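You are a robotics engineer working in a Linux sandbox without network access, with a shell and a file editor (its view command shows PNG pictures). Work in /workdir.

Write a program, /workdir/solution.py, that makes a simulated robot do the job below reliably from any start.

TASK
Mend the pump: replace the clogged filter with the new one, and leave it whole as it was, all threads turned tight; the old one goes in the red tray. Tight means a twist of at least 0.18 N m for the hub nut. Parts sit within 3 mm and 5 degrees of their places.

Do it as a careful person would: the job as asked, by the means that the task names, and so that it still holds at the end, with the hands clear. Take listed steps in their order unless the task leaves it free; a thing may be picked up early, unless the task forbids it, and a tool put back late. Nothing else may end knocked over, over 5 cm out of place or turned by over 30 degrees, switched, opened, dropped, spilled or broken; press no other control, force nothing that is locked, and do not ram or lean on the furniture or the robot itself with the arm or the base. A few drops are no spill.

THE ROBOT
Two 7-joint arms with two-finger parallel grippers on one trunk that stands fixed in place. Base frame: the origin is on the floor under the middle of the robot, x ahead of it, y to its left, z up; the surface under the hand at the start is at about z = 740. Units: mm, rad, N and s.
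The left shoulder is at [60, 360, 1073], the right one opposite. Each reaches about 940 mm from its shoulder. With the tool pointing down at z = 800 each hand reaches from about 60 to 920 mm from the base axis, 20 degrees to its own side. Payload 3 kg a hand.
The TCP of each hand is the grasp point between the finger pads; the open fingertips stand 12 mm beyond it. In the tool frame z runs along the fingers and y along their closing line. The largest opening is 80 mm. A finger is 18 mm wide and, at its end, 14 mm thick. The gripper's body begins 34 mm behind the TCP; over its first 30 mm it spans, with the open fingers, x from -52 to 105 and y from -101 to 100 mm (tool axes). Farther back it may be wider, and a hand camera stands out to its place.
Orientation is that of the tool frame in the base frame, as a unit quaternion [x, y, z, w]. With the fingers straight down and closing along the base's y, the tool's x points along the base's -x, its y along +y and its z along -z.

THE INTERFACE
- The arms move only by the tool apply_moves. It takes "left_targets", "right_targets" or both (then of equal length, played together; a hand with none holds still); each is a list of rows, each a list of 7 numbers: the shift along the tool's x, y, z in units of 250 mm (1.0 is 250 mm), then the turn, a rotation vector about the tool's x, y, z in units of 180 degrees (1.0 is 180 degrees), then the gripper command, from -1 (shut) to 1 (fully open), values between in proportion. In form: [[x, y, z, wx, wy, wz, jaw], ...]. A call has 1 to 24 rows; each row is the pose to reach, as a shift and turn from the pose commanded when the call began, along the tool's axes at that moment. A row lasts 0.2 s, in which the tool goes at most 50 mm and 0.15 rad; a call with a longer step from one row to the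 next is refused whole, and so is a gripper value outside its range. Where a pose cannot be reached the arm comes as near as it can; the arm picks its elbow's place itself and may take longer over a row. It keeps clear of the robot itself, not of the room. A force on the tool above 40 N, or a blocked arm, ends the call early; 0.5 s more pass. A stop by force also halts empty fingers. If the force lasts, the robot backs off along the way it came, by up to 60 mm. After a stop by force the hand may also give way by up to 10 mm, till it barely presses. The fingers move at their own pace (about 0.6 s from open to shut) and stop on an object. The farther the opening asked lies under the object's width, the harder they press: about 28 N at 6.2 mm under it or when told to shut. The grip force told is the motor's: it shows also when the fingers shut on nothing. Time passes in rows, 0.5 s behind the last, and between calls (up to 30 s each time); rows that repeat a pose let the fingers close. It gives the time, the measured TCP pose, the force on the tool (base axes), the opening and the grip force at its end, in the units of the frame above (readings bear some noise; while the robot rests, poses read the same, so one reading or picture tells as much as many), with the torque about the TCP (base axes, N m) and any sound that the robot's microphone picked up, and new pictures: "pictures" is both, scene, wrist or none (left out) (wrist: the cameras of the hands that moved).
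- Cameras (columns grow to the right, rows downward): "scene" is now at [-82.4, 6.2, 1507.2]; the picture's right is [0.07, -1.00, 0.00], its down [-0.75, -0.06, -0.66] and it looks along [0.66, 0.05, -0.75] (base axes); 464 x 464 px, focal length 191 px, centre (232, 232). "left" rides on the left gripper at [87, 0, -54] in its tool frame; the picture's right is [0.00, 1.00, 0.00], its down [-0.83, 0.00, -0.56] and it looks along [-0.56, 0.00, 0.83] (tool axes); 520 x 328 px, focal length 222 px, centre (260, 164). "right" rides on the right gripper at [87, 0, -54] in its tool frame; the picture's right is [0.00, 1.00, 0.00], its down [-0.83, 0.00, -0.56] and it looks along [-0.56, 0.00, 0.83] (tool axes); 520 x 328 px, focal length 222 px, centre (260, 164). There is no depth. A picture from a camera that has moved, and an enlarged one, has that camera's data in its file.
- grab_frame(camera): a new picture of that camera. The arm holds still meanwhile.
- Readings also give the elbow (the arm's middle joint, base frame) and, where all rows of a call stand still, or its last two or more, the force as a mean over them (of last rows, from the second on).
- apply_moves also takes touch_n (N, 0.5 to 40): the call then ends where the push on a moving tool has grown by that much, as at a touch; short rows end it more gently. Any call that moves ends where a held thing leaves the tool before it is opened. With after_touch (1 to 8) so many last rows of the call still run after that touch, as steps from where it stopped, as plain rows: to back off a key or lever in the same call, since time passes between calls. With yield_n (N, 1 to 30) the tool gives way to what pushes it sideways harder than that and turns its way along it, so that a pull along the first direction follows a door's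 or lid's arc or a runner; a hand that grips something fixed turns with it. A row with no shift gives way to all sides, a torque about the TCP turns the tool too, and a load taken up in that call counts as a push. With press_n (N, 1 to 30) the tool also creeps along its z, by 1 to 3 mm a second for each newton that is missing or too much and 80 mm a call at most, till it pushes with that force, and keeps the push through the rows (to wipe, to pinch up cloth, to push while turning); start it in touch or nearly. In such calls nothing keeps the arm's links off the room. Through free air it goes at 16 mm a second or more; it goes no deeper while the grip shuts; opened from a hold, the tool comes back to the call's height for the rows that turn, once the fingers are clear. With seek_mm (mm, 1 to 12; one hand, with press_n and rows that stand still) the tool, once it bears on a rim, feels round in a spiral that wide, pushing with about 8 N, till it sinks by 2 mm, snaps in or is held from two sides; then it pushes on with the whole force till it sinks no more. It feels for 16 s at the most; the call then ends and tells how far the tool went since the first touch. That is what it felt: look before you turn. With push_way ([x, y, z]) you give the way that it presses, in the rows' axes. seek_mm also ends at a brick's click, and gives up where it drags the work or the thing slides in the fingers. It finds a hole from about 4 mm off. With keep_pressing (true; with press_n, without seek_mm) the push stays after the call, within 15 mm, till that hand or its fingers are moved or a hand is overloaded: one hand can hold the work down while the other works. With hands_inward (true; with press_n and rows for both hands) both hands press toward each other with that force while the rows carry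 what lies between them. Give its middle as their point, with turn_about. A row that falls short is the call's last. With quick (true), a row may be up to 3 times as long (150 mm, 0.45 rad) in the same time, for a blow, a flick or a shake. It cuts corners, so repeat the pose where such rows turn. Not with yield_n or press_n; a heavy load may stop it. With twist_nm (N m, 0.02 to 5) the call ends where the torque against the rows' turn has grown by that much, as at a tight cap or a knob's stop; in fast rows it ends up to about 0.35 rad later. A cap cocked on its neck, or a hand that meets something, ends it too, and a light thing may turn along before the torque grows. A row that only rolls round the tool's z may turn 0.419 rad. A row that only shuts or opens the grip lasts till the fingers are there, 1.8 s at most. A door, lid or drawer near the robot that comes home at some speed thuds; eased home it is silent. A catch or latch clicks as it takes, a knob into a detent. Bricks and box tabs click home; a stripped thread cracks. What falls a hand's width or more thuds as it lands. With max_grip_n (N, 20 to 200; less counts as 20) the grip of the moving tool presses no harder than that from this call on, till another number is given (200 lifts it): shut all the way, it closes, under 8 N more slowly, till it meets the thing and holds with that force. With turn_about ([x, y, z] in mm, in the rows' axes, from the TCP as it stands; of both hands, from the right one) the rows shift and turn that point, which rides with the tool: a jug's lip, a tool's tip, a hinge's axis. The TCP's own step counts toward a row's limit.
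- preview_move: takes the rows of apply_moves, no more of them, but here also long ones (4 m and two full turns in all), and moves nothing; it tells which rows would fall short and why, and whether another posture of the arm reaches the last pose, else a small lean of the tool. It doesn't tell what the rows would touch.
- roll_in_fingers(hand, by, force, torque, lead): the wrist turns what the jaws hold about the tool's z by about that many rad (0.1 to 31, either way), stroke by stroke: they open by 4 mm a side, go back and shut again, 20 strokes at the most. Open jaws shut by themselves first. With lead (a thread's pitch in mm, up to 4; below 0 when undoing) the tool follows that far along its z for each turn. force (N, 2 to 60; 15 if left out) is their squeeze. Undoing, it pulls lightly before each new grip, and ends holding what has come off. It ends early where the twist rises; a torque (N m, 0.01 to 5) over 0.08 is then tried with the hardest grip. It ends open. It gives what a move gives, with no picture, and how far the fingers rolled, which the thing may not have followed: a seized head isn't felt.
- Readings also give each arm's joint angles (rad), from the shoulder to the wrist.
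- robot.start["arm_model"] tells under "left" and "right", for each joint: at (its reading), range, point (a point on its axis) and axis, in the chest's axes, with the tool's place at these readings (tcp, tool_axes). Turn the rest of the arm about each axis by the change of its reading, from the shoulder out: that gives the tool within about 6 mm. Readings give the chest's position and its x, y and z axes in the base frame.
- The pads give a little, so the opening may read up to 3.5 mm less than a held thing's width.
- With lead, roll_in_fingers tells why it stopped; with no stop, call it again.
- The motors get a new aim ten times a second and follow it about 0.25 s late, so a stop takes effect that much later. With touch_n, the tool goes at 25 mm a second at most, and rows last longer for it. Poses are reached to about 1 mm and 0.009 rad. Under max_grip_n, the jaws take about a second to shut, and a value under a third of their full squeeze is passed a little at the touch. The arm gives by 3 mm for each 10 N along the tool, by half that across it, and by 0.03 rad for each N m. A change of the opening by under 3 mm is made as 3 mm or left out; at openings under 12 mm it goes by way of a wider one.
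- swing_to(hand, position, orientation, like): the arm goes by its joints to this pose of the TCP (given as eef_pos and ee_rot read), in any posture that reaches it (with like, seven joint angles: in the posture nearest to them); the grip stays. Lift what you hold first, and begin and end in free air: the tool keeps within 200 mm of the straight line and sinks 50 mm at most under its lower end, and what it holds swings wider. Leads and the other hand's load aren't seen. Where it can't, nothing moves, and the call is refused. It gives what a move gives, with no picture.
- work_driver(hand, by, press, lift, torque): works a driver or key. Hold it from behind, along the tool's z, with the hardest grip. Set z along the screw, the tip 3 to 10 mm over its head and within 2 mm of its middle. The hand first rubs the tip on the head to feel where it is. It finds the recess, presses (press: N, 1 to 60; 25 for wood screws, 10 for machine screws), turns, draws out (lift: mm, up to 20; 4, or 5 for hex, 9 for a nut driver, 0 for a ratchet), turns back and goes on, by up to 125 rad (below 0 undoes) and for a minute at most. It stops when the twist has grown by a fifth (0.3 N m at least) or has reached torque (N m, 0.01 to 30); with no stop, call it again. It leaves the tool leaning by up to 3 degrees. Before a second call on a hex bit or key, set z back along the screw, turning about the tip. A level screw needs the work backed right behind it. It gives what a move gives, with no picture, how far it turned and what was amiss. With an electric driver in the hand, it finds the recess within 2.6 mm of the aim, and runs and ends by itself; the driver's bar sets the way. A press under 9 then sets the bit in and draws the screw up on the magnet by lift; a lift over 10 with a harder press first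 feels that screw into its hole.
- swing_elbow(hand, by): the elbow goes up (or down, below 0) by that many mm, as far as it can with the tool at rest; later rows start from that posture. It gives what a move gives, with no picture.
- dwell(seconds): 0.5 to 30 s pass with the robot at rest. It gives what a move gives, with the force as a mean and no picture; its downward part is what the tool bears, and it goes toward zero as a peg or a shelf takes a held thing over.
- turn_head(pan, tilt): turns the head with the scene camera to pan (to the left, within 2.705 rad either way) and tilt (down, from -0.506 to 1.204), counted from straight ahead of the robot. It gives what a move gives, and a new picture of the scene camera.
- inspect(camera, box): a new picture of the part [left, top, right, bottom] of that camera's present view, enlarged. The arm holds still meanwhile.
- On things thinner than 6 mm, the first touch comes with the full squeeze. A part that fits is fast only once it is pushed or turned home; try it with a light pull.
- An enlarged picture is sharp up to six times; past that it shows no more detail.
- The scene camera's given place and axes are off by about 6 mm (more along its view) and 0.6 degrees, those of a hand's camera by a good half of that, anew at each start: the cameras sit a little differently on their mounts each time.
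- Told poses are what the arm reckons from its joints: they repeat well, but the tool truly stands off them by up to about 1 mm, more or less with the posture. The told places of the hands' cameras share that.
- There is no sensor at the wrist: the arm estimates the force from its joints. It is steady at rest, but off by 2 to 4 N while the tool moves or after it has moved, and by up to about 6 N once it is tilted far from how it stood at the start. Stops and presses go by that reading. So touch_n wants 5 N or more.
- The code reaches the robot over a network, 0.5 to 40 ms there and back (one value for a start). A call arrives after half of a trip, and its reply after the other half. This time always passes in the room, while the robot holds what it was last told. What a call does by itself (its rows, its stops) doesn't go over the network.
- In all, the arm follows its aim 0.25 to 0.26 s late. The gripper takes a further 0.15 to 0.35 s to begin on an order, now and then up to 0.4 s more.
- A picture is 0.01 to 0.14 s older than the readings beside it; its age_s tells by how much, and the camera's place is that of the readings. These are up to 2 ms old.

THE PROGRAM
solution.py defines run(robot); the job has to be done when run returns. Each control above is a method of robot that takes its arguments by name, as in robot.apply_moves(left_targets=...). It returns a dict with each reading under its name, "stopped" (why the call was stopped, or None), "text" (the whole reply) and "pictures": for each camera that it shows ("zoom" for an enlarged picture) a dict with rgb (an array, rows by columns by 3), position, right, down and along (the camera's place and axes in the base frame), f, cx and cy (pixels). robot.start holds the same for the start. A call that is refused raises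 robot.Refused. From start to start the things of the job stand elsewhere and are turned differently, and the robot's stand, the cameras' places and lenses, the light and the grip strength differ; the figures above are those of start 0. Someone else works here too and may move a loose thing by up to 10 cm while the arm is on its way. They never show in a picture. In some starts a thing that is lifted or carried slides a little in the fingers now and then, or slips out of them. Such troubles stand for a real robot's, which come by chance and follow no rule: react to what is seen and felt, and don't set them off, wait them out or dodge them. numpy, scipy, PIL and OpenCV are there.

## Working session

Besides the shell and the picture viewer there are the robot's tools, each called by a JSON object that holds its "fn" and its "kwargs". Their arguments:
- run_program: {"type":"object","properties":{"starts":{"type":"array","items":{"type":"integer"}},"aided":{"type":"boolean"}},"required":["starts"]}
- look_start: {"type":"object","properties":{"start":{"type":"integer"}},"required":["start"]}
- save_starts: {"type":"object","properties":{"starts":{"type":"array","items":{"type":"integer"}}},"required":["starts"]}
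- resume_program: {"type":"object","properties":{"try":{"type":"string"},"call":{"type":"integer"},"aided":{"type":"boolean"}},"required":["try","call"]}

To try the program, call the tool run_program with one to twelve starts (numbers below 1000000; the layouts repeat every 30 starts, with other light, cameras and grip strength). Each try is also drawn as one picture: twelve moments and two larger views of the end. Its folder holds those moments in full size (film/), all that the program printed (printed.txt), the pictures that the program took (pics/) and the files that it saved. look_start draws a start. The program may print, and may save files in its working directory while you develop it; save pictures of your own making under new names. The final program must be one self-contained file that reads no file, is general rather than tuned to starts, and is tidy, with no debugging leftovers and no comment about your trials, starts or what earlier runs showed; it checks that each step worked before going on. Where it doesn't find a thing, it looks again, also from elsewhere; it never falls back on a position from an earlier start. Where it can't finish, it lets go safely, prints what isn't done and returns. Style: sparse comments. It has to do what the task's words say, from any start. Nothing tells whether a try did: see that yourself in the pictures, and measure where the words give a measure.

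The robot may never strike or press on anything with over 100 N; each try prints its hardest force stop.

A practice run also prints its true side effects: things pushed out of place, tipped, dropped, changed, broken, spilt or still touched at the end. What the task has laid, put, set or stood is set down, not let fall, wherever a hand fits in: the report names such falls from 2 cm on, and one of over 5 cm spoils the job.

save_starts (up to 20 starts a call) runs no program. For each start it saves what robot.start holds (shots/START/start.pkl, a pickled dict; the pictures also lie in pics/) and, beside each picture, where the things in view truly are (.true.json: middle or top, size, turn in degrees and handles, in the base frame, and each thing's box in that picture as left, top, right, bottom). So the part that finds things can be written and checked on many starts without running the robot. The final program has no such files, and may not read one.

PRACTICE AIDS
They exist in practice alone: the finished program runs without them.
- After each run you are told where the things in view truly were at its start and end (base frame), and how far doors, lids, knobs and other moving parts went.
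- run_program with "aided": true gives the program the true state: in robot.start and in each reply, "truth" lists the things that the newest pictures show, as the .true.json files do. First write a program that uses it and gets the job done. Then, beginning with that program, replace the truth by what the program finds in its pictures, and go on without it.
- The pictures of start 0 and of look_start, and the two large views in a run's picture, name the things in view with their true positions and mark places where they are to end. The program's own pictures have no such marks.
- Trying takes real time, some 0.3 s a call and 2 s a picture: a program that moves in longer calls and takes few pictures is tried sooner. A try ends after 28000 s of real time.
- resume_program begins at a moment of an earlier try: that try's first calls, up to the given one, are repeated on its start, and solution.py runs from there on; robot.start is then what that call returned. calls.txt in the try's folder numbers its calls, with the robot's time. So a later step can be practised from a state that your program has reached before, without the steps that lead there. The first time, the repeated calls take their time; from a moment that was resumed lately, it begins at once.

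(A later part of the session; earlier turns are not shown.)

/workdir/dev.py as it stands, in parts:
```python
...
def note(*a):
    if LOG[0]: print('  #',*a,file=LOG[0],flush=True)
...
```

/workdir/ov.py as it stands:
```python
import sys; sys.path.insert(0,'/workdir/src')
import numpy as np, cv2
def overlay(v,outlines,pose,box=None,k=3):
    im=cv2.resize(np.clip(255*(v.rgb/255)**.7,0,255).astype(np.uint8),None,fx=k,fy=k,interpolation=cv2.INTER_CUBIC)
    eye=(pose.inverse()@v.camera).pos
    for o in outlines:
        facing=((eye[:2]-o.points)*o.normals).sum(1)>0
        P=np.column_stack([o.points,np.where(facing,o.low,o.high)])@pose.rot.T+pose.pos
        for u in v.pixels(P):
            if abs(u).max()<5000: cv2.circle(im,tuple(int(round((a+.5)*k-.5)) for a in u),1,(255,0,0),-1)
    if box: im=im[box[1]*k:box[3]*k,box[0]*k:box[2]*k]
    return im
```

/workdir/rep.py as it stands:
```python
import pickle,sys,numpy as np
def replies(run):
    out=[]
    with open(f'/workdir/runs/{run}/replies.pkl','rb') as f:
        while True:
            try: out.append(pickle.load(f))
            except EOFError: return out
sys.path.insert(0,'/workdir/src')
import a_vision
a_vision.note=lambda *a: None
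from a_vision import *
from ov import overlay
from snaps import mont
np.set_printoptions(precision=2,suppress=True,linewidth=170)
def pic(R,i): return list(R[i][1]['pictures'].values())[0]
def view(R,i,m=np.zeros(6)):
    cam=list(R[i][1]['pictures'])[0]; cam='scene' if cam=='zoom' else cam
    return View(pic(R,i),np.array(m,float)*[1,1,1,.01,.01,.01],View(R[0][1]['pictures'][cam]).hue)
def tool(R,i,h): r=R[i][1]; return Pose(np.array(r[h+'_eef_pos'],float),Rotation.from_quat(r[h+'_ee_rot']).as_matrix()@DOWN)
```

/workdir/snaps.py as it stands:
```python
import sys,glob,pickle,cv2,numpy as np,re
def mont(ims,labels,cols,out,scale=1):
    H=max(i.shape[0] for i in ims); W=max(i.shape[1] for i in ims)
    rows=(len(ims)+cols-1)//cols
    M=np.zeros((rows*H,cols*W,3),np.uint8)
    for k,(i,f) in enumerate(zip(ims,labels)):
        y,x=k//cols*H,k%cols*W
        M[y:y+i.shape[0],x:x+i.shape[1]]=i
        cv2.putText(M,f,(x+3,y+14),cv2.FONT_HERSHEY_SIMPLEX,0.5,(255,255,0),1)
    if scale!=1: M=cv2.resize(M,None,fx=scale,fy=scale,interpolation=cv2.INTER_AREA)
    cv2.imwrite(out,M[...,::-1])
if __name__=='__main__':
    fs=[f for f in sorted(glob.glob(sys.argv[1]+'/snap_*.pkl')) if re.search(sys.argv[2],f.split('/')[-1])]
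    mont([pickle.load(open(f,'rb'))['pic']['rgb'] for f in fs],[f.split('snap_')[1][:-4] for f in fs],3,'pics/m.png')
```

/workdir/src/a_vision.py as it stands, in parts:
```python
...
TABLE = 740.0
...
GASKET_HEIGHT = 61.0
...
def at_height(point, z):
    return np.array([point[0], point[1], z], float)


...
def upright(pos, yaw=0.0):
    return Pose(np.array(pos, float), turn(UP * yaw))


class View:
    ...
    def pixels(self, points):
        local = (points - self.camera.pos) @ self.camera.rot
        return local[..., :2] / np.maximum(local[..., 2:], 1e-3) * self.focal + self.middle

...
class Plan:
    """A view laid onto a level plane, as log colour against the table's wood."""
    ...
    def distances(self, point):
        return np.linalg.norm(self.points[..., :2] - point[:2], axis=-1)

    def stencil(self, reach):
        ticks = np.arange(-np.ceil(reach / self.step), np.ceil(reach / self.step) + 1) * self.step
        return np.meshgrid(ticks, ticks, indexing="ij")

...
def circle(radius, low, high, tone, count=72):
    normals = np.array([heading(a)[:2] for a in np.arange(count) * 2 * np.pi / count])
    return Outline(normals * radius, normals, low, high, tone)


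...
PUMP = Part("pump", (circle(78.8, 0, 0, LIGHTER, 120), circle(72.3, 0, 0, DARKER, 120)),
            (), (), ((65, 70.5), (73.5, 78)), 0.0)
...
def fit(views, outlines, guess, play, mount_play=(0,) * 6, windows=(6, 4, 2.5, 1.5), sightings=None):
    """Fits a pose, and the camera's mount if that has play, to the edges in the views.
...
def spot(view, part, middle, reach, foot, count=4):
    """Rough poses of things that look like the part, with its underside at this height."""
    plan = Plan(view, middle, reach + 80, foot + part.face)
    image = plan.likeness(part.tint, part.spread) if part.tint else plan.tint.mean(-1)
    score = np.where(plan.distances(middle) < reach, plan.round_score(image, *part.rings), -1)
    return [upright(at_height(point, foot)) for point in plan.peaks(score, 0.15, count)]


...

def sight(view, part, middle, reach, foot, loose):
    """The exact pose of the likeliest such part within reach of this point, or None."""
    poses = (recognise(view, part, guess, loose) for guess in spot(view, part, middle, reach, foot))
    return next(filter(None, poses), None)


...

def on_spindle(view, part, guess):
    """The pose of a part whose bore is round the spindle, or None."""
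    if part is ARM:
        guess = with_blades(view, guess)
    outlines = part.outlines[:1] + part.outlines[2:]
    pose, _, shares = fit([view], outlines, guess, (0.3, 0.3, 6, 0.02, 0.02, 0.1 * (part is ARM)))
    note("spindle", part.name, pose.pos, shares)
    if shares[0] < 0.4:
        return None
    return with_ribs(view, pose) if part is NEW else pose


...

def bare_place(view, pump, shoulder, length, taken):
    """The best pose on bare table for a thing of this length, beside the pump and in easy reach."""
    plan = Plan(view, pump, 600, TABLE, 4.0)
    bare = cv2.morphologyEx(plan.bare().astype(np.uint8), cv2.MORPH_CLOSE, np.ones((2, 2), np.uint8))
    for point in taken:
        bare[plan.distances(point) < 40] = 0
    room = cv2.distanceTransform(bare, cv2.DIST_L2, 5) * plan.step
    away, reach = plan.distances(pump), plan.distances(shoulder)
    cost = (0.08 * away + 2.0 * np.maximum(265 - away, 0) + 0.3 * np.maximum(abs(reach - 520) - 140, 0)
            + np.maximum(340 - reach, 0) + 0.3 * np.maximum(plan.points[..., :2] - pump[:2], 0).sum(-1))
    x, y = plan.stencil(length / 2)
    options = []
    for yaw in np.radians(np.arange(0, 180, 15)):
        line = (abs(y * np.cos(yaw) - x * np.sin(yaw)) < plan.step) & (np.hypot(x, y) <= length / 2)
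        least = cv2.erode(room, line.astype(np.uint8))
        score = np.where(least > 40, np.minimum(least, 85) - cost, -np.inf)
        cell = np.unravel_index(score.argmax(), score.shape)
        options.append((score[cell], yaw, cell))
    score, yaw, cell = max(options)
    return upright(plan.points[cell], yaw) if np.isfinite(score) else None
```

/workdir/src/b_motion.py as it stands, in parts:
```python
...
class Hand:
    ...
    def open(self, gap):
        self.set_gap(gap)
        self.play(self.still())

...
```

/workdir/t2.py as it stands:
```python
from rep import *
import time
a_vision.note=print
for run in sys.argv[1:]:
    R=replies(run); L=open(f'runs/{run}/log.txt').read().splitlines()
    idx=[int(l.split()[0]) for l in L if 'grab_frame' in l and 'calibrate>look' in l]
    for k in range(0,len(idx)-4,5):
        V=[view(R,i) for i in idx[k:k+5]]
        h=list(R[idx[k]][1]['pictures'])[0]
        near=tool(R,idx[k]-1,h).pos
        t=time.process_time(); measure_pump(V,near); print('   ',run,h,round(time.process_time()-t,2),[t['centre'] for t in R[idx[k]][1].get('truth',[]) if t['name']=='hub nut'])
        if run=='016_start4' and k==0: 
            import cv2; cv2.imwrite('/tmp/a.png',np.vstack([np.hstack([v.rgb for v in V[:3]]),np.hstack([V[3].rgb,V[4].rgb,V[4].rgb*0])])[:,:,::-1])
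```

{"fn": "run_program", "kwargs": {"starts": [1,4,5,6,7,8], "aided": true}}

```text
start 1: the program ran to its end; ended at 129 s after 83 calls; force stops 1, the hardest at 100 N; side effects: none; picture: runs/017_start1/film.png
truly, at the start (base frame, mm): dishwasher pump middle [522.0, -70.0, 801.0], turned -90.0 degrees; new filter middle [543.0, 171.0, 763.0], turned -85.0 degrees; blue spray arm middle [522.0, -51.0, 838.0], turned -90.0 degrees; hub nut middle [522.0, -51.0, 857.0], turned -90.0 degrees; clogged filter middle [522.0, -51.0, 809.0], turned -90.0 degrees; dwp scrap top [536.0, -350.0, 744.0], turned -101.0 degrees; red tray middle [536.0, -350.0, 752.0], turned -101.0 degrees; spare part board middle [492.0, 192.0, 744.0], turned -72.0 degrees; pump leaflet middle [852.0, 8.0, 873.0], turned -73.0 degrees
truly, at the end (base frame, mm): dishwasher pump middle [522.0, -70.0, 801.0], turned -90.0 degrees; new filter middle [543.0, 171.0, 763.0], turned -85.0 degrees; blue spray arm middle [523.0, -51.0, 838.0], turned -90.0 degrees; hub nut middle [455.0, -514.0, 749.0], turned 73.0 degrees; clogged filter middle [523.0, -50.0, 809.0], turned -91.0 degrees; dwp scrap top [536.0, -350.0, 744.0], turned -101.0 degrees; red tray middle [536.0, -350.0, 752.0], turned -101.0 degrees; spare part board middle [492.0, 192.0, 744.0], turned -72.0 degrees; kitchen scale middle [570.0, 755.0, 889.0], turned 90.0 degrees
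Stopped: the right hand is blocked. Not done: take the hub nut off; take the spray arm off; put the clogged filter in the red tray; fit the new filter; put the spray arm back; screw the hub nut on tight; take the hands clear.
calls 83 wall 180

start 4: the program ran to its end; ended at 370 s after 243 calls; force stops 0; side effects: none; picture: runs/017_start4/film.png
truly, at the start (base frame, mm): dishwasher pump middle [629.0, 62.0, 801.0], turned -74.0 degrees; new filter middle [700.0, 411.0, 763.0], turned 6.0 degrees; blue spray arm middle [623.0, 80.0, 838.0], turned -74.0 degrees; hub nut middle [623.0, 80.0, 857.0], turned -74.0 degrees; clogged filter middle [623.0, 80.0, 809.0], turned -74.0 degrees; dwp scrap top [556.0, -210.0, 744.0], turned -79.0 degrees; red tray middle [556.0, -210.0, 752.0], turned -79.0 degrees; spare part board middle [630.0, 408.0, 744.0], turned -108.0 degrees
truly, at the end (base frame, mm): dishwasher pump middle [629.0, 61.0, 801.0], turned -74.0 degrees; new filter middle [624.0, 80.0, 810.0], turned -12.0 degrees; blue spray arm middle [624.0, 80.0, 838.0], turned -74.0 degrees; hub nut middle [623.0, 80.0, 857.0], turned 99.0 degrees; clogged filter middle [556.0, -212.0, 759.0], turned -95.0 degrees; dwp scrap top [556.0, -210.0, 744.0], turned -79.0 degrees; spare part board middle [630.0, 408.0, 744.0], turned -108.0 degrees; red tray middle [556.0, -210.0, 752.0], turned -79.0 degrees; iron heat dial middle [441.0, -835.0, 939.0], turned to 0.0 degrees (shut 0.0, open 270.0)
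truly, parts that move: iron heat dial turns from 0 (shut) to 270 (open) degrees: 0 at the start, 0 to 0 on the way, 0 at the end
The pump is mended.
calls 243 wall 524

start 5: the program ran to its end; ended at 236 s after 157 calls; force stops 0; side effects: none; picture: runs/017_start5/film.png
truly, at the start (base frame, mm): dishwasher pump middle [533.0, -114.0, 801.0], turned -68.0 degrees; new filter middle [568.0, 248.0, 763.0], turned 116.0 degrees; blue spray arm middle [526.0, -96.0, 838.0], turned -68.0 degrees; hub nut middle [526.0, -96.0, 857.0], turned -68.0 degrees; clogged filter middle [526.0, -96.0, 809.0], turned -68.0 degrees; dwp scrap top [614.0, -388.0, 744.0], turned -96.0 degrees; spare part board middle [607.0, 257.0, 744.0], turned -73.0 degrees; pump leaflet middle [839.0, -22.0, 873.0], turned -97.0 degrees; red tray middle [614.0, -388.0, 752.0], turned -96.0 degrees
truly, at the end (base frame, mm): dishwasher pump middle [533.0, -113.0, 801.0], turned -68.0 degrees; new filter middle [527.0, -96.0, 810.0], turned 123.0 degrees; blue spray arm middle [447.0, -376.0, 750.0], turned -90.0 degrees; hub nut middle [526.0, -611.0, 749.0], turned 102.0 degrees; clogged filter middle [613.0, -386.0, 759.0], turned -99.0 degrees; dwp scrap top [614.0, -388.0, 744.0], turned -96.0 degrees; red tray middle [614.0, -388.0, 752.0], turned -96.0 degrees; kitchen scale middle [570.0, 705.0, 889.0], turned 90.0 degrees; spare part board middle [607.0, 257.0, 744.0], turned -73.0 degrees
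truly, parts that move: iron heat dial turns from 0 (shut) to 270 (open) degrees: 0 at the start, 0 to 0 on the way, 0 at the end
Stopped: the left hand is blocked. Not done: fit the new filter; put the spray arm back; screw the hub nut on tight; take the hands clear.
calls 157 wall 299

start 6: the program ran to its end; ended at 383 s after 246 calls; force stops 0; side effects: none; picture: runs/017_start6/film.png
truly, at the start (base frame, mm): dishwasher pump middle [683.0, -30.0, 801.0], turned -42.0 degrees; new filter middle [773.0, 361.0, 763.0], turned -72.0 degrees; blue spray arm middle [669.0, -17.0, 838.0], turned -42.0 degrees; hub nut middle [669.0, -17.0, 857.0], turned -42.0 degrees; clogged filter middle [669.0, -17.0, 809.0], turned -42.0 degrees; dwp scrap top [734.0, -306.0, 744.0], turned -114.0 degrees; red tray middle [734.0, -306.0, 752.0], turned -114.0 degrees; spare part board middle [689.0, 352.0, 744.0], turned -90.0 degrees
truly, at the end (base frame, mm): dishwasher pump middle [682.0, -30.0, 801.0], turned -41.0 degrees; new filter middle [668.0, -18.0, 810.0], turned -104.0 degrees; blue spray arm middle [668.0, -17.0, 838.0], turned -42.0 degrees; hub nut middle [668.0, -18.0, 857.0], turned 141.0 degrees; clogged filter middle [731.0, -304.0, 759.0], turned -66.0 degrees; dwp scrap top [734.0, -306.0, 744.0], turned -114.0 degrees; spare part board middle [689.0, 351.0, 744.0], turned -90.0 degrees; red tray middle [734.0, -306.0, 752.0], turned -114.0 degrees
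The pump is mended.
calls 246 wall 574

start 7: the program ran to its end; ended at 62 s after 51 calls; force stops 0; side effects: none; picture: runs/017_start7/film.png
truly, at the start (base frame, mm): dishwasher pump middle [573.0, 4.0, 801.0], turned -93.0 degrees; new filter middle [699.0, 250.0, 762.0], turned 82.0 degrees; blue spray arm middle [574.0, 23.0, 838.0], turned -93.0 degrees; hub nut middle [574.0, 23.0, 857.0], turned -93.0 degrees; clogged filter middle [574.0, 23.0, 809.0], turned -93.0 degrees; dwp scrap top [569.0, -267.0, 744.0], turned -107.0 degrees; spare part board middle [637.0, 330.0, 744.0], turned -110.0 degrees; red tray middle [569.0, -267.0, 752.0], turned -107.0 degrees
truly, at the end (base frame, mm): dishwasher pump middle [573.0, 4.0, 801.0], turned -93.0 degrees; new filter middle [699.0, 250.0, 762.0], turned 82.0 degrees; blue spray arm middle [574.0, 23.0, 838.0], turned -93.0 degrees; hub nut middle [574.0, 23.0, 857.0], turned -93.0 degrees; clogged filter middle [574.0, 23.0, 809.0], turned -93.0 degrees; dwp scrap top [569.0, -267.0, 744.0], turned -107.0 degrees; red tray middle [569.0, -267.0, 752.0], turned -107.0 degrees; spare part board middle [637.0, 330.0, 744.0], turned -110.0 degrees
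Stopped: the pump cannot be measured. Not done: find the pump; take the hub nut off; take the spray arm off; put the clogged filter in the red tray; fit the new filter; put the spray arm back; screw the hub nut on tight; take the hands clear.
calls 51 wall 58

start 8: the program ran to its end; ended at 367 s after 245 calls; force stops 0; side effects: none; picture: runs/017_start8/film.png
truly, at the start (base frame, mm): dishwasher pump middle [639.0, -9.0, 801.0], turned -85.0 degrees; new filter middle [749.0, 326.0, 763.0], turned 36.0 degrees; blue spray arm middle [637.0, 10.0, 838.0], turned -85.0 degrees; hub nut middle [637.0, 10.0, 857.0], turned -85.0 degrees; clogged filter middle [637.0, 10.0, 809.0], turned -85.0 degrees; dwp scrap top [652.0, -271.0, 744.0], turned -113.0 degrees; spare part board middle [720.0, 245.0, 744.0], turned -94.0 degrees; red tray middle [652.0, -271.0, 752.0], turned -113.0 degrees
truly, at the end (base frame, mm): dishwasher pump middle [639.0, -9.0, 801.0], turned -85.0 degrees; new filter middle [637.0, 10.0, 810.0], turned 35.0 degrees; blue spray arm middle [636.0, 11.0, 838.0], turned -84.0 degrees; hub nut middle [637.0, 10.0, 857.0], turned 101.0 degrees; clogged filter middle [651.0, -270.0, 759.0], turned -109.0 degrees; dwp scrap top [652.0, -271.0, 744.0], turned -113.0 degrees; red tray middle [652.0, -271.0, 752.0], turned -113.0 degrees; spare part board middle [720.0, 245.0, 744.0], turned -94.0 degrees
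The pump is mended.
calls 245 wall 533
```

```bash
cd /workdir; tail -n 32 runs/017_start1/log.txt | cut -c1-260; echo; tail -n 16 runs/017_start5/log.txt | cut -c1-260; echo; grep "#" runs/017_start7/log.txt | cut -c1-200
```

```text
64 103.9 remove_nut>lift>go r 4  [523.1, -50.3, 889.7] q3,7 0.848 -2.927 F [-0.8, -0.4, -1.0] Tz -0.09 g 32.0 
  TRUE N[523,-50,884] y-51 t1 f875
65 108.6 carry>travel>go r 21  [485.8, -470.6, 890.6] q3,7 0.408 -1.183 F [0.0, 1.3, -0.6] Tz -0.01 g 32.0 
  TRUE N[485,-471,885] y141 t0 f876
66 111.1 carry>travel>go r 10  [466.4, -650.6, 890.7] q3,7 0.148 -0.281 F [-1.0, 0.5, 0.0] Tz -0.11 g 32.0 
  TRUE N[466,-651,886] y69 t1 f876
67 112.4 carry>travel>go r 4  [467.6, -651.4, 796.9] q3,7 0.141 -0.161 F [-0.6, -0.4, -0.2] Tz -0.18 g 32.0 stopped in row 4 (right hand): the force on the tool passed 
  TRUE N[467,-651,792] y68 t0 f782
68 113.1 give_up>open l 1  [479.9, 400.1, 1040.4] q3,7 -0.127 -0.052 F [-0.1, 0.8, 1.4] Tz 0.11 g 79.9 
  TRUE N[467,-652,791] y68 t0 f782
69 114.0 rest>travel>go l 2  [479.9, 400.2, 1040.3] q3,7 -0.127 -0.052 F [-0.1, 0.8, 1.4] Tz 0.1 g 79.9 
70 115.3 give_up>lift>go r 4  [467.5, -651.6, 816.5] q3,7 0.155 -0.176 F [0.8, -1.7, -0.3] Tz -0.11 g 32.0 
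  TRUE N[467,-652,811] y68 t0 f802
71 inspect scene give_up>free_place>overview
72 116.5 carry>travel>go r 3  [468.1, -651.6, 891.4] q3,7 0.19 -0.234 F [-0.3, -0.9, 0.0] Tz -0.09 g 31.7 
  TRUE N[468,-651,886] y61 t0 f877
73 118.0 carry>travel>go r 5  [454.6, -514.9, 890.8] q3,7 0.307 -0.323 F [-0.7, -0.5, 0.0] Tz -0.05 g 31.7 
  TRUE N[454,-515,885] y76 t0 f876
74 119.3 carry>travel>go r 4  [455.8, -514.5, 784.3] q3,7 0.197 -0.08 F [-1.4, -1.3, 0.8] Tz -0.08 g 31.7 
  TRUE N[455,-515,779] y73 t0 f769
75 grab_frame right park>set_down>look
  # load (array([ -0.,  -0., -14.]), array([0., 0., 0.]), True)
76 121.8 set_down>lower>feel r 10 {'touch_n': 7.0} [455.7, -514.4, 754.7] q3,7 0.12 -0.035 F [-0.3, -0.9, 1.5] Tz -0.08 g 31.7 stopped in row 10 (right hand): the force on the tool change
  TRUE N[455,-514,750] y73 t0 f740
77 122.8 set_down>lower>feel r 2 {'touch_n': 7.0} [455.7, -514.5, 754.6] q3,7 0.12 -0.035 F [-0.2, -0.7, 2.3] Tz -0.06 g 31.7 stopped in row 2 (right hand): the force on the tool changed
78 123.9 set_down>let_go>open r 1  [455.7, -514.5, 754.6] q3,7 0.12 -0.035 F [0.0, -0.6, 1.8] Tz -0.07 g 49.7 
  TRUE N[455,-514,749] y73 t0 f740
79 124.8 set_down>let_go>go r 2  [455.2, -514.1, 799.7] q3,7 0.236 -0.11 F [0.4, -0.3, -0.3] Tz -0.1 g 49.7 
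80 grab_frame right give_up>park>look
81 125.8 give_up>open r 1  [455.3, -514.2, 799.5] q3,7 0.236 -0.11 F [0.0, -0.3, -0.4] Tz -0.07 g 65.5 
82 126.9 rest>travel>go r 3  [455.7, -513.6, 889.2] q3,7 0.356 -0.302 F [-0.1, -0.9, -0.4] Tz -0.04 g 79.9 
83 128.6 rest>travel>go r 6  [479.7, -400.9, 1040.0] q3,7 0.424 -0.241 F [-0.1, -1.3, -0.8] Tz -0.05 g 79.9 

  TRUE F[526,-97,823] y122 t2 f805
148 223.6 mount>push_filter_on>go l 2  [525.9, -95.9, 850.9] q3,7 0.262 0.304 F [0.6, -0.1, 0.0] Tz 0.08 g 52.6 
149 224.8 mount>push_filter_on>open l 1  [526.1, -95.7, 850.9] q3,7 0.262 0.302 F [0.8, 0.1, 0.1] Tz 0.06 g 37.9 
  TRUE F[526,-96,823] y122 t2 f805
150 226.5 mount>push_filter_on>feel l 6 {'touch_n': 18} [526.5, -95.7, 840.7] q3,7 0.26 0.3 F [-3.6, 3.2, 13.1] Tz 0.02 g 37.9 
  TRUE F[526,-96,814] y123 t4 f792
151 228.6 fit_filter>mount>push_filter_on l 8 {'press_n': 28} [529.2, -98.5, 836.6] q3,7 0.246 0.321 F [-0.4, 0.1, 27.3] Tz 0.09 g 37.9 
  TRUE F[527,-97,809] y123 t0 f794
  # pressed [ 3.   -3.39  0.18]
152 229.3 mount>push_filter_on>go l 2  [526.8, -94.5, 852.5] q3,7 0.269 0.293 F [0.2, -0.2, 1.2] Tz -0.06 g 28.1 stopped in row 2 (left hand): the held thing left the tool; 
  TRUE F[527,-96,810] y123 t0 f794
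153 230.0 give_up>open l 1  [526.7, -94.5, 852.3] q3,7 0.269 0.293 F [-0.1, 0.5, 0.7] Tz 0.02 g 43.9 
154 231.4 rest>travel>go l 2  [526.8, -94.2, 889.1] q3,7 0.284 0.279 F [0.3, -0.5, 0.3] Tz -0.05 g 79.9 
155 234.7 rest>travel>go l 13  [479.3, 400.1, 1039.8] q3,7 -0.08 -0.068 F [0.1, 0.0, 1.0] Tz -0.02 g 79.9 
156 235.4 give_up>open r 1  [479.8, -400.8, 1039.6] q3,7 -0.002 -0.009 F [-0.5, 0.4, 0.0] Tz 0.02 g 79.9 
157 236.4 rest>travel>go r 2  [479.9, -400.5, 1039.7] q3,7 -0.01 -0.093 F [-0.5, -0.6, 0.5] Tz 0.13 g 79.9 
```

```bash
cd /workdir; sed 's/ stops so far.*//' runs/017_start5/log.txt | tail -n 42 | head -n 28 | cut -c1-200; head -n 30 runs/017_start7/log.txt | cut -c1-150; cat > t3.py <<'E'
from rep import *
import cv2
R=replies('017_start1')
print(R[67][1]['text'][:600])
i=[k for k in range(len(R)) if R[k][0]=='inspect']
print(i)
im=pic(R,i[1])['rgb']; v=view(R,i[1])
im=im.copy()
for p in [(467,-651,740),(455,-514,740)]:
    cv2.circle(im,tuple(v.pixels(np.array(p,float)).astype(int)),5,(0,255,0),1)
print(im.shape)
cv2.imwrite('/tmp/a.png',cv2.resize(im[:,:,::-1],None,fx=1.5,fy=1.5))
E
python3 t3.py
```

```text
136 200.0 pick>grip>shut l 1  [568.3, 248.1, 776.2] q3,7 0.087 -0.211 F [0.7, 0.5, 2.2] Tz 0.12 g 40.6 
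  TRUE F[568,248,764] y116 t0 f748
137 grab_frame left pick>grip>look
  # grip new filter [ -0.31   0.   -28.47] (array([ -0.31,   0.  , -28.47]), array([-0.13, -0.24, 26.05]))
138 201.4 mount>lift>go l 4  [568.0, 248.3, 795.8] q3,7 0.098 -0.218 F [0.0, -0.1, -0.2] Tz 0.04 g 40.6 
  TRUE F[568,248,783] y116 t0 f768
139 202.7 carry>travel>go l 4  [567.5, 248.8, 905.8] q3,7 0.14 -0.267 F [0.7, 0.2, -0.7] Tz -0.09 g 40.6 
  TRUE F[568,248,893] y116 t0 f878
140 205.2 carry>travel>go l 9  [525.7, -95.5, 904.2] q3,7 0.288 0.3 F [0.2, 0.9, -0.2] Tz -0.01 g 40.6 
  TRUE F[526,-96,891] y112 t0 f875
141 grab_frame left push_filter_on>thread_on>look
  # load (array([ -0.31,   0.  , -28.47]), array([-0.13, -0.24, 26.05]), True)
  # pump [526.2  -95.11 800.42]
142 206.1 carry>travel>go l 2  [527.0, -95.1, 896.3] q3,7 0.283 0.298 F [0.2, 0.3, -0.3] Tz 0.01 g 40.6 
  TRUE F[527,-96,883] y112 t0 f868
143 209.1 thread_on>lower>feel l 13 {'touch_n': 7.0} [526.9, -95.6, 854.3] q3,7 0.264 0.314 F [0.1, -0.5, -1.7] Tz 0.05 g 40.6 stopped in row 12 (left hand): the force on the tool changed
  TRUE F[527,-96,842] y112 t0 f826
144 210.3 thread_on>lower>feel l 3 {'touch_n': 7.0} [526.9, -95.6, 854.2] q3,7 0.264 0.314 F [-0.3, 0.0, 1.1] Tz 0.04 g 40.6 stopped in row 3 (left hand): the force on the tool changed 
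  TRUE F[527,-96,841] y112 t0 f825
  # SEEK [526.53 -95.21 825.73]
145 219.4 mount>push_filter_on>thread_on l 3 {'press_n': 9, 'seek_mm': 3} [527.3, -97.4, 842.7] q3,7 0.253 0.311 F [0.3, 1.3, 2.2] Tz 0.13 g 38.6 stopped in row 3 (left hand): it sank and bears again,
  TRUE F[526,-97,831] y122 t2 f813
  # threaded [526.93 -96.65 814.24]
146 220.9 mount>push_filter_on>feel l 5 {'touch_n': 30} [527.5, -96.9, 835.2] q3,7 0.25 0.314 F [-3.4, 6.1, 12.2] Tz 0.11 g 38.4 
  TRUE F[527,-97,823] y122 t2 f805
147 222.7 mount>push_filter_on>open l 1  [527.4, -96.9, 835.2] q3,7 0.25 0.314 F [0.4, 0.2, 2.4] Tz 0.09 g 52.6 
  TRUE F[526,-97,823] y122 t2 f805
148 223.6 mount>push_filter_on>go l 2  [525.9, -95.9, 850.9] q3,7 0.262 0.304 F [0.6, -0.1, 0.0] Tz 0.08 g 52.6 
  TRUE P[573,4,801] y-93 t0 f740 F[699,250,762] y82 t7 f739 A[574,23,838] y-93 t0 f828 N[574,23,857] y-93 t0 f847 O[574,23,809] y-93 t0 f794 B[637,330
1 1.9 rest>travel>go l 6  [480.0, 400.4, 1040.6] q3,7 -0.164 -0.045 F [-0.2, 1.3, -1.7] Tz 0.23 g 79.9 
2 3.8 rest>travel>go r 7  [479.6, -400.6, 1040.7] q3,7 -0.082 -0.068 F [-0.5, 0.9, 1.2] Tz 0.15 g 79.9 
3 4.9 aims>hints>overview r turn_head {'pan': 0.0, 'tilt': 0.85} [479.9, -400.2, 1040.5] q3,7 -0.082 -0.068 F [-0.5, 1.0, 0.9] Tz 0.19 g 79.9 
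4 inspect scene aims>hints>overview
5 8.1 vantages>travel>go r 11  [539.5, -0.6, 959.4] q3,7 0.283 0.073 F [0.1, 0.7, -0.7] Tz -0.1 g 79.9 
  TRUE L[925,61,873] y-99 t0 f740
6 grab_frame right find>vantages>look
7 9.3 vantages>travel>go r 3  [493.7, -41.7, 1020.0] q3,7 0.297 0.009 F [-0.3, 1.2, 1.0] Tz 0.06 g 79.9 
8 grab_frame right find>vantages>look
9 11.3 calibrate>travel>go r 7  [572.1, 21.3, 970.3] q3,7 0.223 0.801 F [-0.9, 0.1, -0.3] Tz 0.13 g 79.9 
10 grab_frame right survey>calibrate>look
11 13.3 calibrate>travel>go r 7  [518.9, -24.9, 912.0] q3,7 0.335 0.007 F [-1.0, 0.2, 0.8] Tz 0.17 g 79.9 
12 grab_frame right survey>calibrate>look
13 15.2 calibrate>travel>go r 7  [572.7, 20.8, 895.7] q3,7 0.419 -0.682 F [-0.3, -0.7, 0.4] Tz 0.17 g 79.9 
14 grab_frame right survey>calibrate>look
15 17.6 calibrate>travel>go r 9  [558.0, 34.8, 950.9] q3,7 0.463 -1.21 F [-1.0, 0.7, 0.3] Tz 0.09 g 79.9 
16 grab_frame right survey>calibrate>look
17 20.0 calibrate>travel>go r 9  [573.0, 20.9, 901.5] q3,7 0.654 -2.183 F [-1.1, -0.1, -0.2] Tz 0.18 g 79.9 
18 grab_frame right survey>calibrate>look
19 24.5 vantages>travel>go r 19  [571.4, 20.8, 899.9] q3,7 0.23 0.098 F [-0.6, -0.1, 0.3] Tz 0.03 g 79.9 
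20 grab_frame right find>vantages>look
21 25.9 vantages>travel>go r 4  [528.0, -12.5, 999.6] q3,7 0.269 0.04 F [-0.9, 0.2, 0.4] Tz -0.04 g 79.9 
22 grab_frame right find>vantages>look
23 27.9 calibrate>travel>go r 7  [572.8, 21.0, 971.0] q3,7 0.176 0.782 F [-1.2, 0.0, 0.1] Tz 0.21 g 79.9 
24 grab_frame right survey>calibrate>look
25 29.9 calibrate>travel>go r 7  [518.0, -24.8, 911.5] q3,7 0.284 0.0 F [-0.3, 0.3, -0.7] Tz -0.04 g 79.9 
26 grab_frame right survey>calibrate>look
27 31.8 calibrate>travel>go r 7  [573.1, 20.9, 895.7] q3,7 0.377 -0.707 F [-1.0, -0.4, -0.7] Tz 0.04 g 79.9 
28 grab_frame right survey>calibrate>look
time_s: 112.4
left_eef_pos: [479.8, 400.4, 1040.3]
left_ee_rot: [-0.001, 1.0, 0.0, 0.001]
left_contact_force: [0.2, 0.7, 1.2]
left_wrist_torque: [-0.02, 0.03, 0.1]
left_finger_gap: 79.9
left_grip_force: 0.0
left_joint angles: [0.037, -0.347, -0.127, 2.522, -0.052, 0.963, -0.052]
left_elbow: [30.0, 371.9, 1398.0]
right_eef_pos: [467.6, -651.4, 796.9]
right_ee_rot: [0.167, 0.986, -0.002, -0.002]
right_contact_force: [-0.6, -0.4, -0.2]
right_wrist_torque: [-0.14, -0.02, -0.18]
right_finger_gap: 32.0
right_grip_force: 37.7
right_joint angles: [-0.784, 0.401, 0.141, 2.374, -0.168, 0.375, -0.161]
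ri
[4, 63, 71]
(464, 464, 3)
```

View /tmp/a.png

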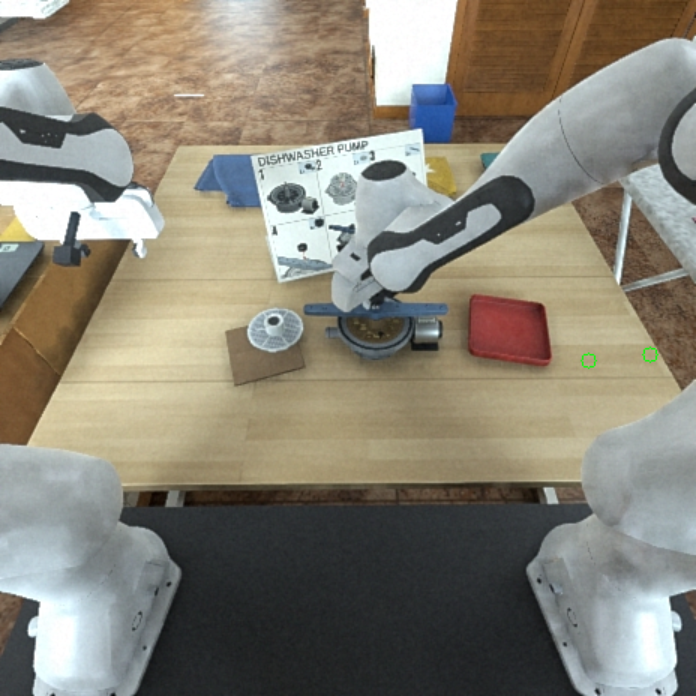

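View /workdir/runs/017_start1/film.png

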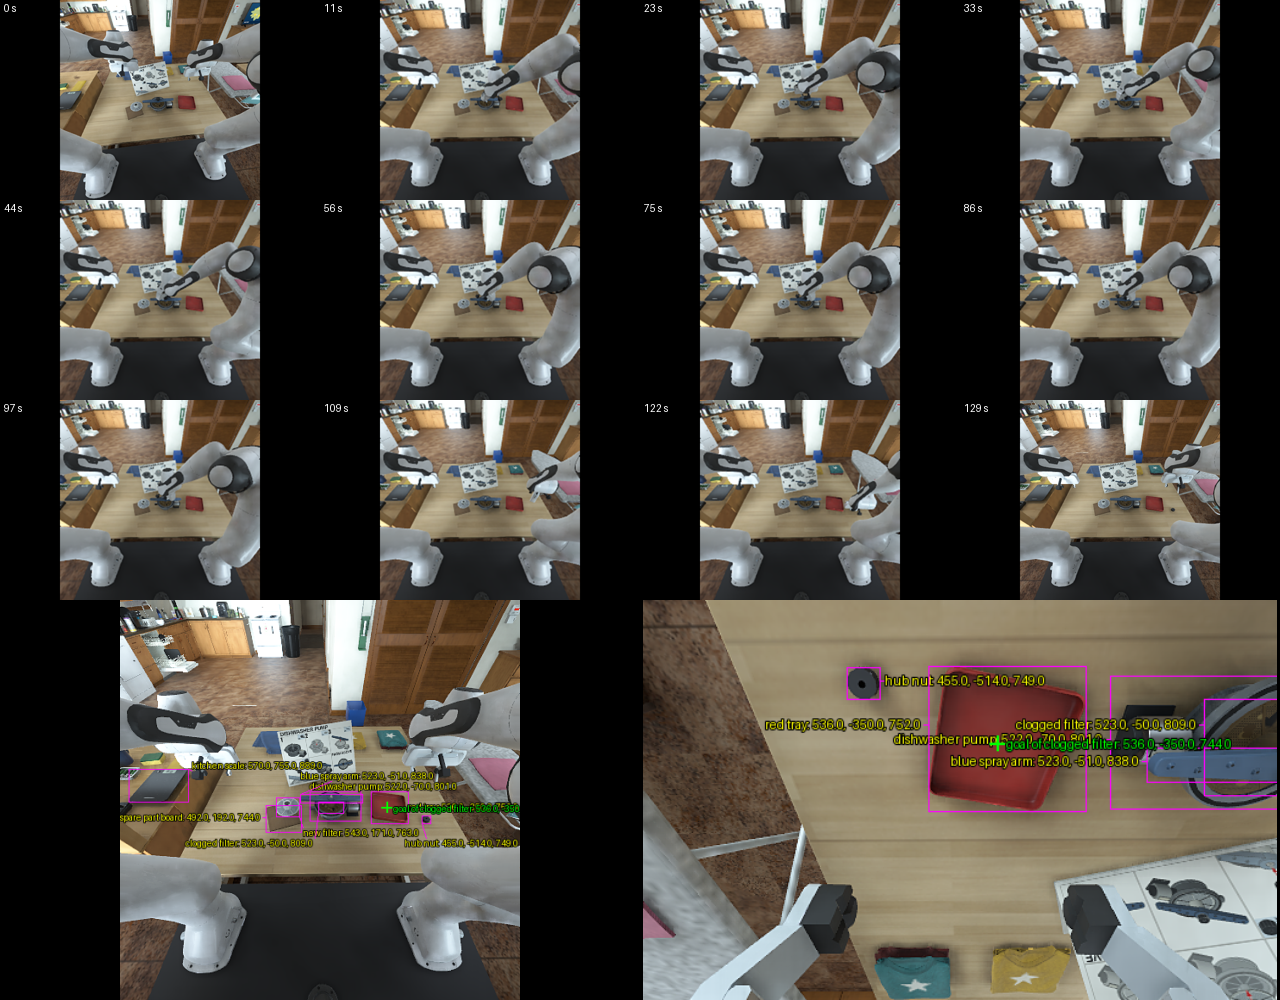

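```bash
cd /workdir; cat > t4.py <<'E'
from rep import *
import cv2
R=replies('017_start7')
V=[view(R,i) for i in (6,10,12,14,16,18)]
for v in V:
    g=spot(v,PUMP,np.array([572,21,801.]),30,801); print([x.pos for x in g])
    for x in g[:1]:
        p,_,sh=fit([v],PUMP.outlines,x,(8,8,6,.15,.15,0),windows=(8,6,4,2.5,1.5)); print('   ',p.pos,np.degrees(p.tilt),sh)
cv2.imwrite('/tmp/a.png',np.vstack([np.hstack([v.rgb for v in V[:3]]),np.hstack([v.rgb for v in V[3:]])])[:,:,::-1].astype(np.uint8))
E
python3 t4.py
```

```text
[array([572.,  25., 801.])]
    [572.17  22.87 800.95] 7.195158538967482 [0.55 0.46]
[]
[array([574.,  27., 801.])]
    [573.61  25.95 801.41] 4.35033630485205 [0.47 0.42]
[array([566.,  29., 801.])]
    [565.82  24.65 795.3 ] 7.736096347553409 [0.45 0.36]
[array([572.,  25., 801.])]
    [573.61  23.07 812.74] 0.4196649582776783 [0.84 0.83]
[array([578.,  23., 801.])]
    [576.75  22.88 809.37] 4.907321568345281 [0.49 0.4 ]
```

View /tmp/a.png

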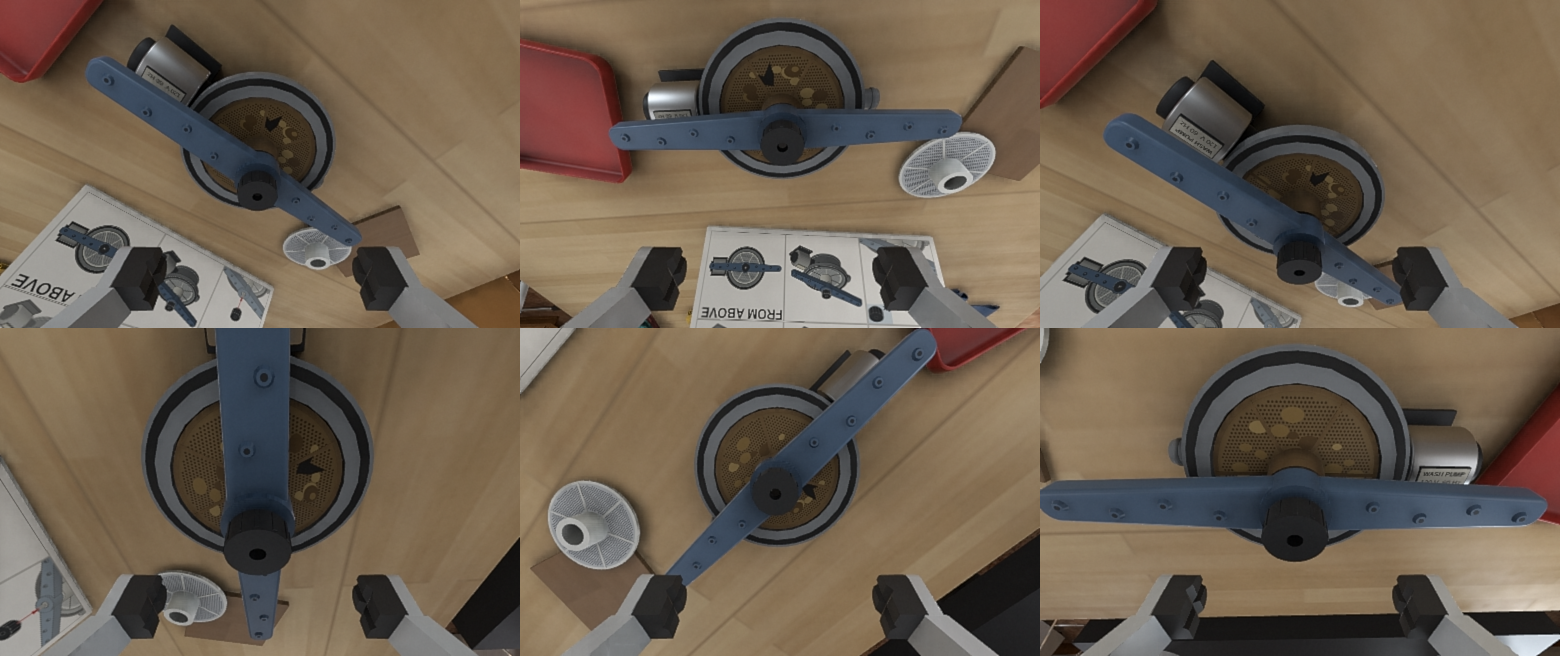

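```bash
cd /workdir; python3 - <<'E'
s=open('src/a_vision.py').read()
old=s[s.index('def sight(view'):s.index('def on_spindle(')]
new='''def sight_pump(view, middle, reach):
    """The pump's pose as an uncalibrated camera sees it, or None."""
    guesses = [guess for foot in TABLE + GASKET_HEIGHT + np.arange(-24, 25, 6)
               for guess in spot(view, PUMP, middle, reach, foot, 1)]
    fits = [fit([view], PUMP.outlines, guess, (8, 8, 6, 0.01, 0.01, 0)) for guess in guesses]
    pose, _, shares = max(fits, key=lambda entry: entry[2].min(), default=(None, None, [0]))
    return pose if min(shares) > 0.45 else None


def measure_pump(views, near):
    """The pump's pose and the error of the camera's mount, from views on several sides; or None."""
    seen = [(view, sight_pump(view, near, 45)) for view in views]
    seen = [pair for pair in seen if pair[1]]
    if len(seen) < 4:
        return None
    views, sightings = zip(*seen)
    pump, change, shares = fit(views, PUMP.outlines, upright(at_height(near, TABLE + GASKET_HEIGHT)),
                               (10, 10, 1.5, 0, 0, 0), (3, 3, 6, 0.007, 0.007, 0.007), (30, 4, 2.5, 1.5), sightings)
    note("measure", len(seen), pump.pos, change * [1, 1, 1, 100, 100, 100], shares)
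    return (pump, change) if shares.min() > 0.55 else None


'''
s=s.replace(old,new)
old=s[s.index('def bare_place('):]
new='''def bare_place(view, pump, shoulder, length, taken):
    """The best pose on bare table for a thing of this length, or None.

    It keeps the gripper off the pump, whose motor and blades lie along its x, and off the table's ends.
    """
    plan = Plan(view, pump.pos, 600, TABLE, 4.0)
    bare = cv2.morphologyEx(plan.bare().astype(np.uint8), cv2.MORPH_CLOSE, np.ones((2, 2), np.uint8))
    away, reach = plan.distances(pump.pos), plan.distances(shoulder)
    bare[away < 85] = 0
    for point in taken:
        bare[plan.distances(point) < 30] = 0
    room = cv2.distanceTransform(bare, cv2.DIST_L2, 5) * plan.step
    local = abs((plan.points - pump.pos) @ pump.rot)
    aside = np.hypot(np.maximum(local[..., 0] - 145, 0), local[..., 1])
    ahead, side = plan.points[..., 0], plan.points[..., 1] * np.sign(shoulder[1])
    allowed = ((away > 205) & (aside > 145) & (reach > 310) & (reach < 740)
               & (ahead < pump.pos[0] + 100) & (side > -180) & (side < 490))
    cost = 0.08 * away + 0.6 * np.maximum(350 - reach, 0) + 0.15 * np.maximum(-side, 0)
    x, y = plan.stencil(length / 2)
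    options = []
    for yaw in np.radians(np.arange(0, 180, 15)):
        line = (abs(y * np.cos(yaw) - x * np.sin(yaw)) < plan.step) & (np.hypot(x, y) <= length / 2)
        least = cv2.erode(room, line.astype(np.uint8))
        score = np.where(allowed & (least > 38), np.minimum(least, 70) - cost, -np.inf)
        cell = np.unravel_index(score.argmax(), score.shape)
        options.append((score[cell], yaw, cell))
    score, yaw, cell = max(options)
    return upright(plan.points[cell], yaw) if np.isfinite(score) else None
'''
s=s.replace(old,new)
open('src/a_vision.py','w').write(s)
E
python3 t2.py 014_start0 016_start1 016_start2 016_start3 016_start4 017_start{1,4,5,6,7,8} 2>&1 | grep -v WARN; cat tp.py
```

```text
measure 5 [594.82  34.82 802.33] [ 1.01 -0.68 -5.62 -0.12  0.24  0.35] [0.77 0.75]
    014_start0 right 0.88 [[596.0, 35.0, 857.0]]
measure 5 [596.04  35.56 801.22] [ 2.06 -1.09 -1.3  -0.3  -0.11 -0.6 ] [0.99 0.99]
    014_start0 left 0.9 [[465.0, -361.0, 749.0]]
measure 5 [523.15 -50.34 801.69] [ 0.54 -0.79  1.35  0.57 -0.67  0.28] [0.77 0.74]
    016_start1 right 0.86 [[522.0, -51.0, 857.0]]
measure 5 [524.34 -51.35 800.65] [ 0.01 -2.82  0.34  0.77 -0.35  0.1 ] [0.99 0.98]
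    016_start1 left 0.83 [[363.0, -263.0, 749.0]]
measure 5 [476.16  21.7  802.53] [-0.51 -0.95 -2.86  0.37  0.08 -0.29] [0.74 0.72]
    016_start2 right 0.87 [[476.0, 22.0, 857.0]]
measure 5 [475.51  22.34 800.79] [ 0.72  0.84 -4.36 -0.76  0.56 -0.14] [1.   0.99]
    016_start2 left 0.88 [[337.0, -206.0, 749.0]]
measure 5 [581.1   18.12 801.95] [-0.85 -1.18 -0.67  0.01 -0.16 -0.56] [0.75 0.72]
    016_start3 right 0.89 [[582.0, 19.0, 857.0]]
measure 5 [581.18  19.21 801.54] [-2.36 -0.25  2.81  0.56 -0.39  0.28] [0.99 0.99]
    016_start3 left 0.89 [[437.0, -426.0, 749.0]]
measure 5 [623.51  79.42 802.23] [-2.18 -4.1  -4.46  0.43 -0.23 -0.37] [0.75 0.73]
    016_start4 right 0.87 [[623.0, 80.0, 857.0]]
measure 5 [623.52  79.28 802.89] [-1.5  -3.54 -5.03  0.44 -0.57 -0.3 ] [0.74 0.73]
    016_start4 right 0.91 [[623.0, 80.0, 857.0]]
measure 5 [623.49  79.42 802.05] [-1.75 -4.12 -4.35  0.37 -0.45 -0.41] [0.75 0.73]
    016_start4 right 0.87 [[623.0, 80.0, 857.0]]
measure 5 [523.23 -50.23 803.12] [-0.02  0.08  0.08  0.56 -0.39  0.13] [0.77 0.75]
    017_start1 right 0.89 [[522.0, -51.0, 857.0]]
measure 5 [623.56  79.31 801.26] [-2.05 -4.54 -3.69  0.44 -0.35 -0.47] [0.75 0.73]
    017_start4 right 0.94 [[623.0, 80.0, 857.0]]
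measure 5 [622.52  79.47 800.95] [-2.23 -1.32 -1.69 -0.63  0.14 -0.02] [0.99 0.99]
    017_start4 left 0.9 [[388.0, -204.0, 749.0]]
measure 5 [525.93 -95.9  802.09] [ 1.7  -0.27 -5.73 -0.48  0.2  -0.91] [0.76 0.73]
    017_start5 right 0.85 [[526.0, -96.0, 857.0]]
measure 5 [526.09 -95.1  800.39] [ 1.83  3.35  2.64 -0.17  0.53 -0.31] [0.99 0.99]
    017_start5 left 0.88 [[526.0, -611.0, 749.0]]
measure 5 [669.18 -16.61 802.39] [ 3.86  1.08  5.94  0.29 -0.16 -0.  ] [0.76 0.74]
    017_start6 right 0.94 [[669.0, -17.0, 857.0]]
measure 5 [667.44 -17.73 800.86] [ 4.09 -2.97  0.8   0.02  0.05  0.28] [0.99 0.99]
    017_start6 left 0.96 [[661.0, -445.0, 749.0]]
measure 5 [573.74  22.6  801.91] [ 0.23 -3.52 10.15  0.09  0.05  0.19] [0.75 0.74]
    017_start7 right 0.88 [[574.0, 23.0, 857.0]]
measure 5 [573.76  22.58 801.3 ] [-0.27 -3.48 10.6   0.18  0.22  0.24] [0.75 0.74]
    017_start7 right 0.86 [[574.0, 23.0, 857.0]]
measure 5 [573.78  22.69 802.78] [-1.36 -2.66  9.57  0.19  0.8   0.23] [0.76 0.73]
    017_start7 right 0.9 [[574.0, 23.0, 857.0]]
measure 5 [636.57  10.07 802.02] [ 1.31 -0.81 -3.22  0.24 -0.57  0.05] [0.77 0.75]
    017_start8 right 0.9 [[637.0, 10.0, 857.0]]
measure 5 [637.01  10.73 800.59] [-1.41 -2.92 -2.1   0.25 -0.6   0.15] [0.99 0.99]
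    017_start8 left 0.84 [[584.0, -418.0, 749.0]]
import sys,pickle,json,time; sys.path.insert(0,'src')
from a_vision import *
from snaps import mont
ims=[]; sh=np.array([60,-360.,0])
for s in range(30):
    d=pickle.load(open(f'shots/{s}/start.pkl','rb'))
    T={t['name']:t for c in('scene','left','right') for t in json.load(open(f'shots/{s}/pics/000_{c}.true.json'))['things']}
    c=np.array(T['hub nut']['centre'],float)
    v=View(d['pictures']['scene'],np.zeros(6)); p=Plan(v,np.array([550,-130.]),520,TABLE,4)
    im=np.nan_to_num(v.colours(p.points)).astype(np.uint8)
    w=p.bare().astype(np.uint8)
    w=cv2.morphologyEx(w,cv2.MORPH_CLOSE,np.ones((2,2),np.uint8))
    e=cv2.morphologyEx(w,cv2.MORPH_GRADIENT,np.ones((2,2),np.uint8))
    im[e>0]=(0,255,0); t0=time.time()
    A=free_place(v,c,sh,280,[]); pts=[A.pos+k*heading(A.yaw) for k in range(-140,141,35)]
    N=free_place(v,c,sh,0,pts)
    px=lambda q:(int((q[1]+650)/4),int((q[0]-30)/4))
    cv2.line(im,px(pts[0]),px(pts[-1]),(0,0,255),7); cv2.circle(im,px(N.pos),4,(0,0,0),-1)
    tr=spot_tray(v,np.array([600.,-200]),450)
    P=spot(v,PUMP,np.array([600.,0]),400,801)
    print(s,A.pos[:2].round(),round(flat_distance(A.pos,sh)),N.pos[:2].round(),round(flat_distance(N.pos,sh)),'tray',None if tr is None else round(flat_distance(tr,T['red tray']['centre'])),'pump',[round(flat_distance(q.pos,c)) for q in P],'new',[round(flat_distance(q.pos,T['new filter']['centre'])) for q in spot(v,NEW,np.array([600.,200]),450,748)],'%.1f'%(time.time()-t0))
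    ims.append(im[::-1,::-1])
mont(ims,[str(i) for i in range(30)],6,'pics/m.png')
```

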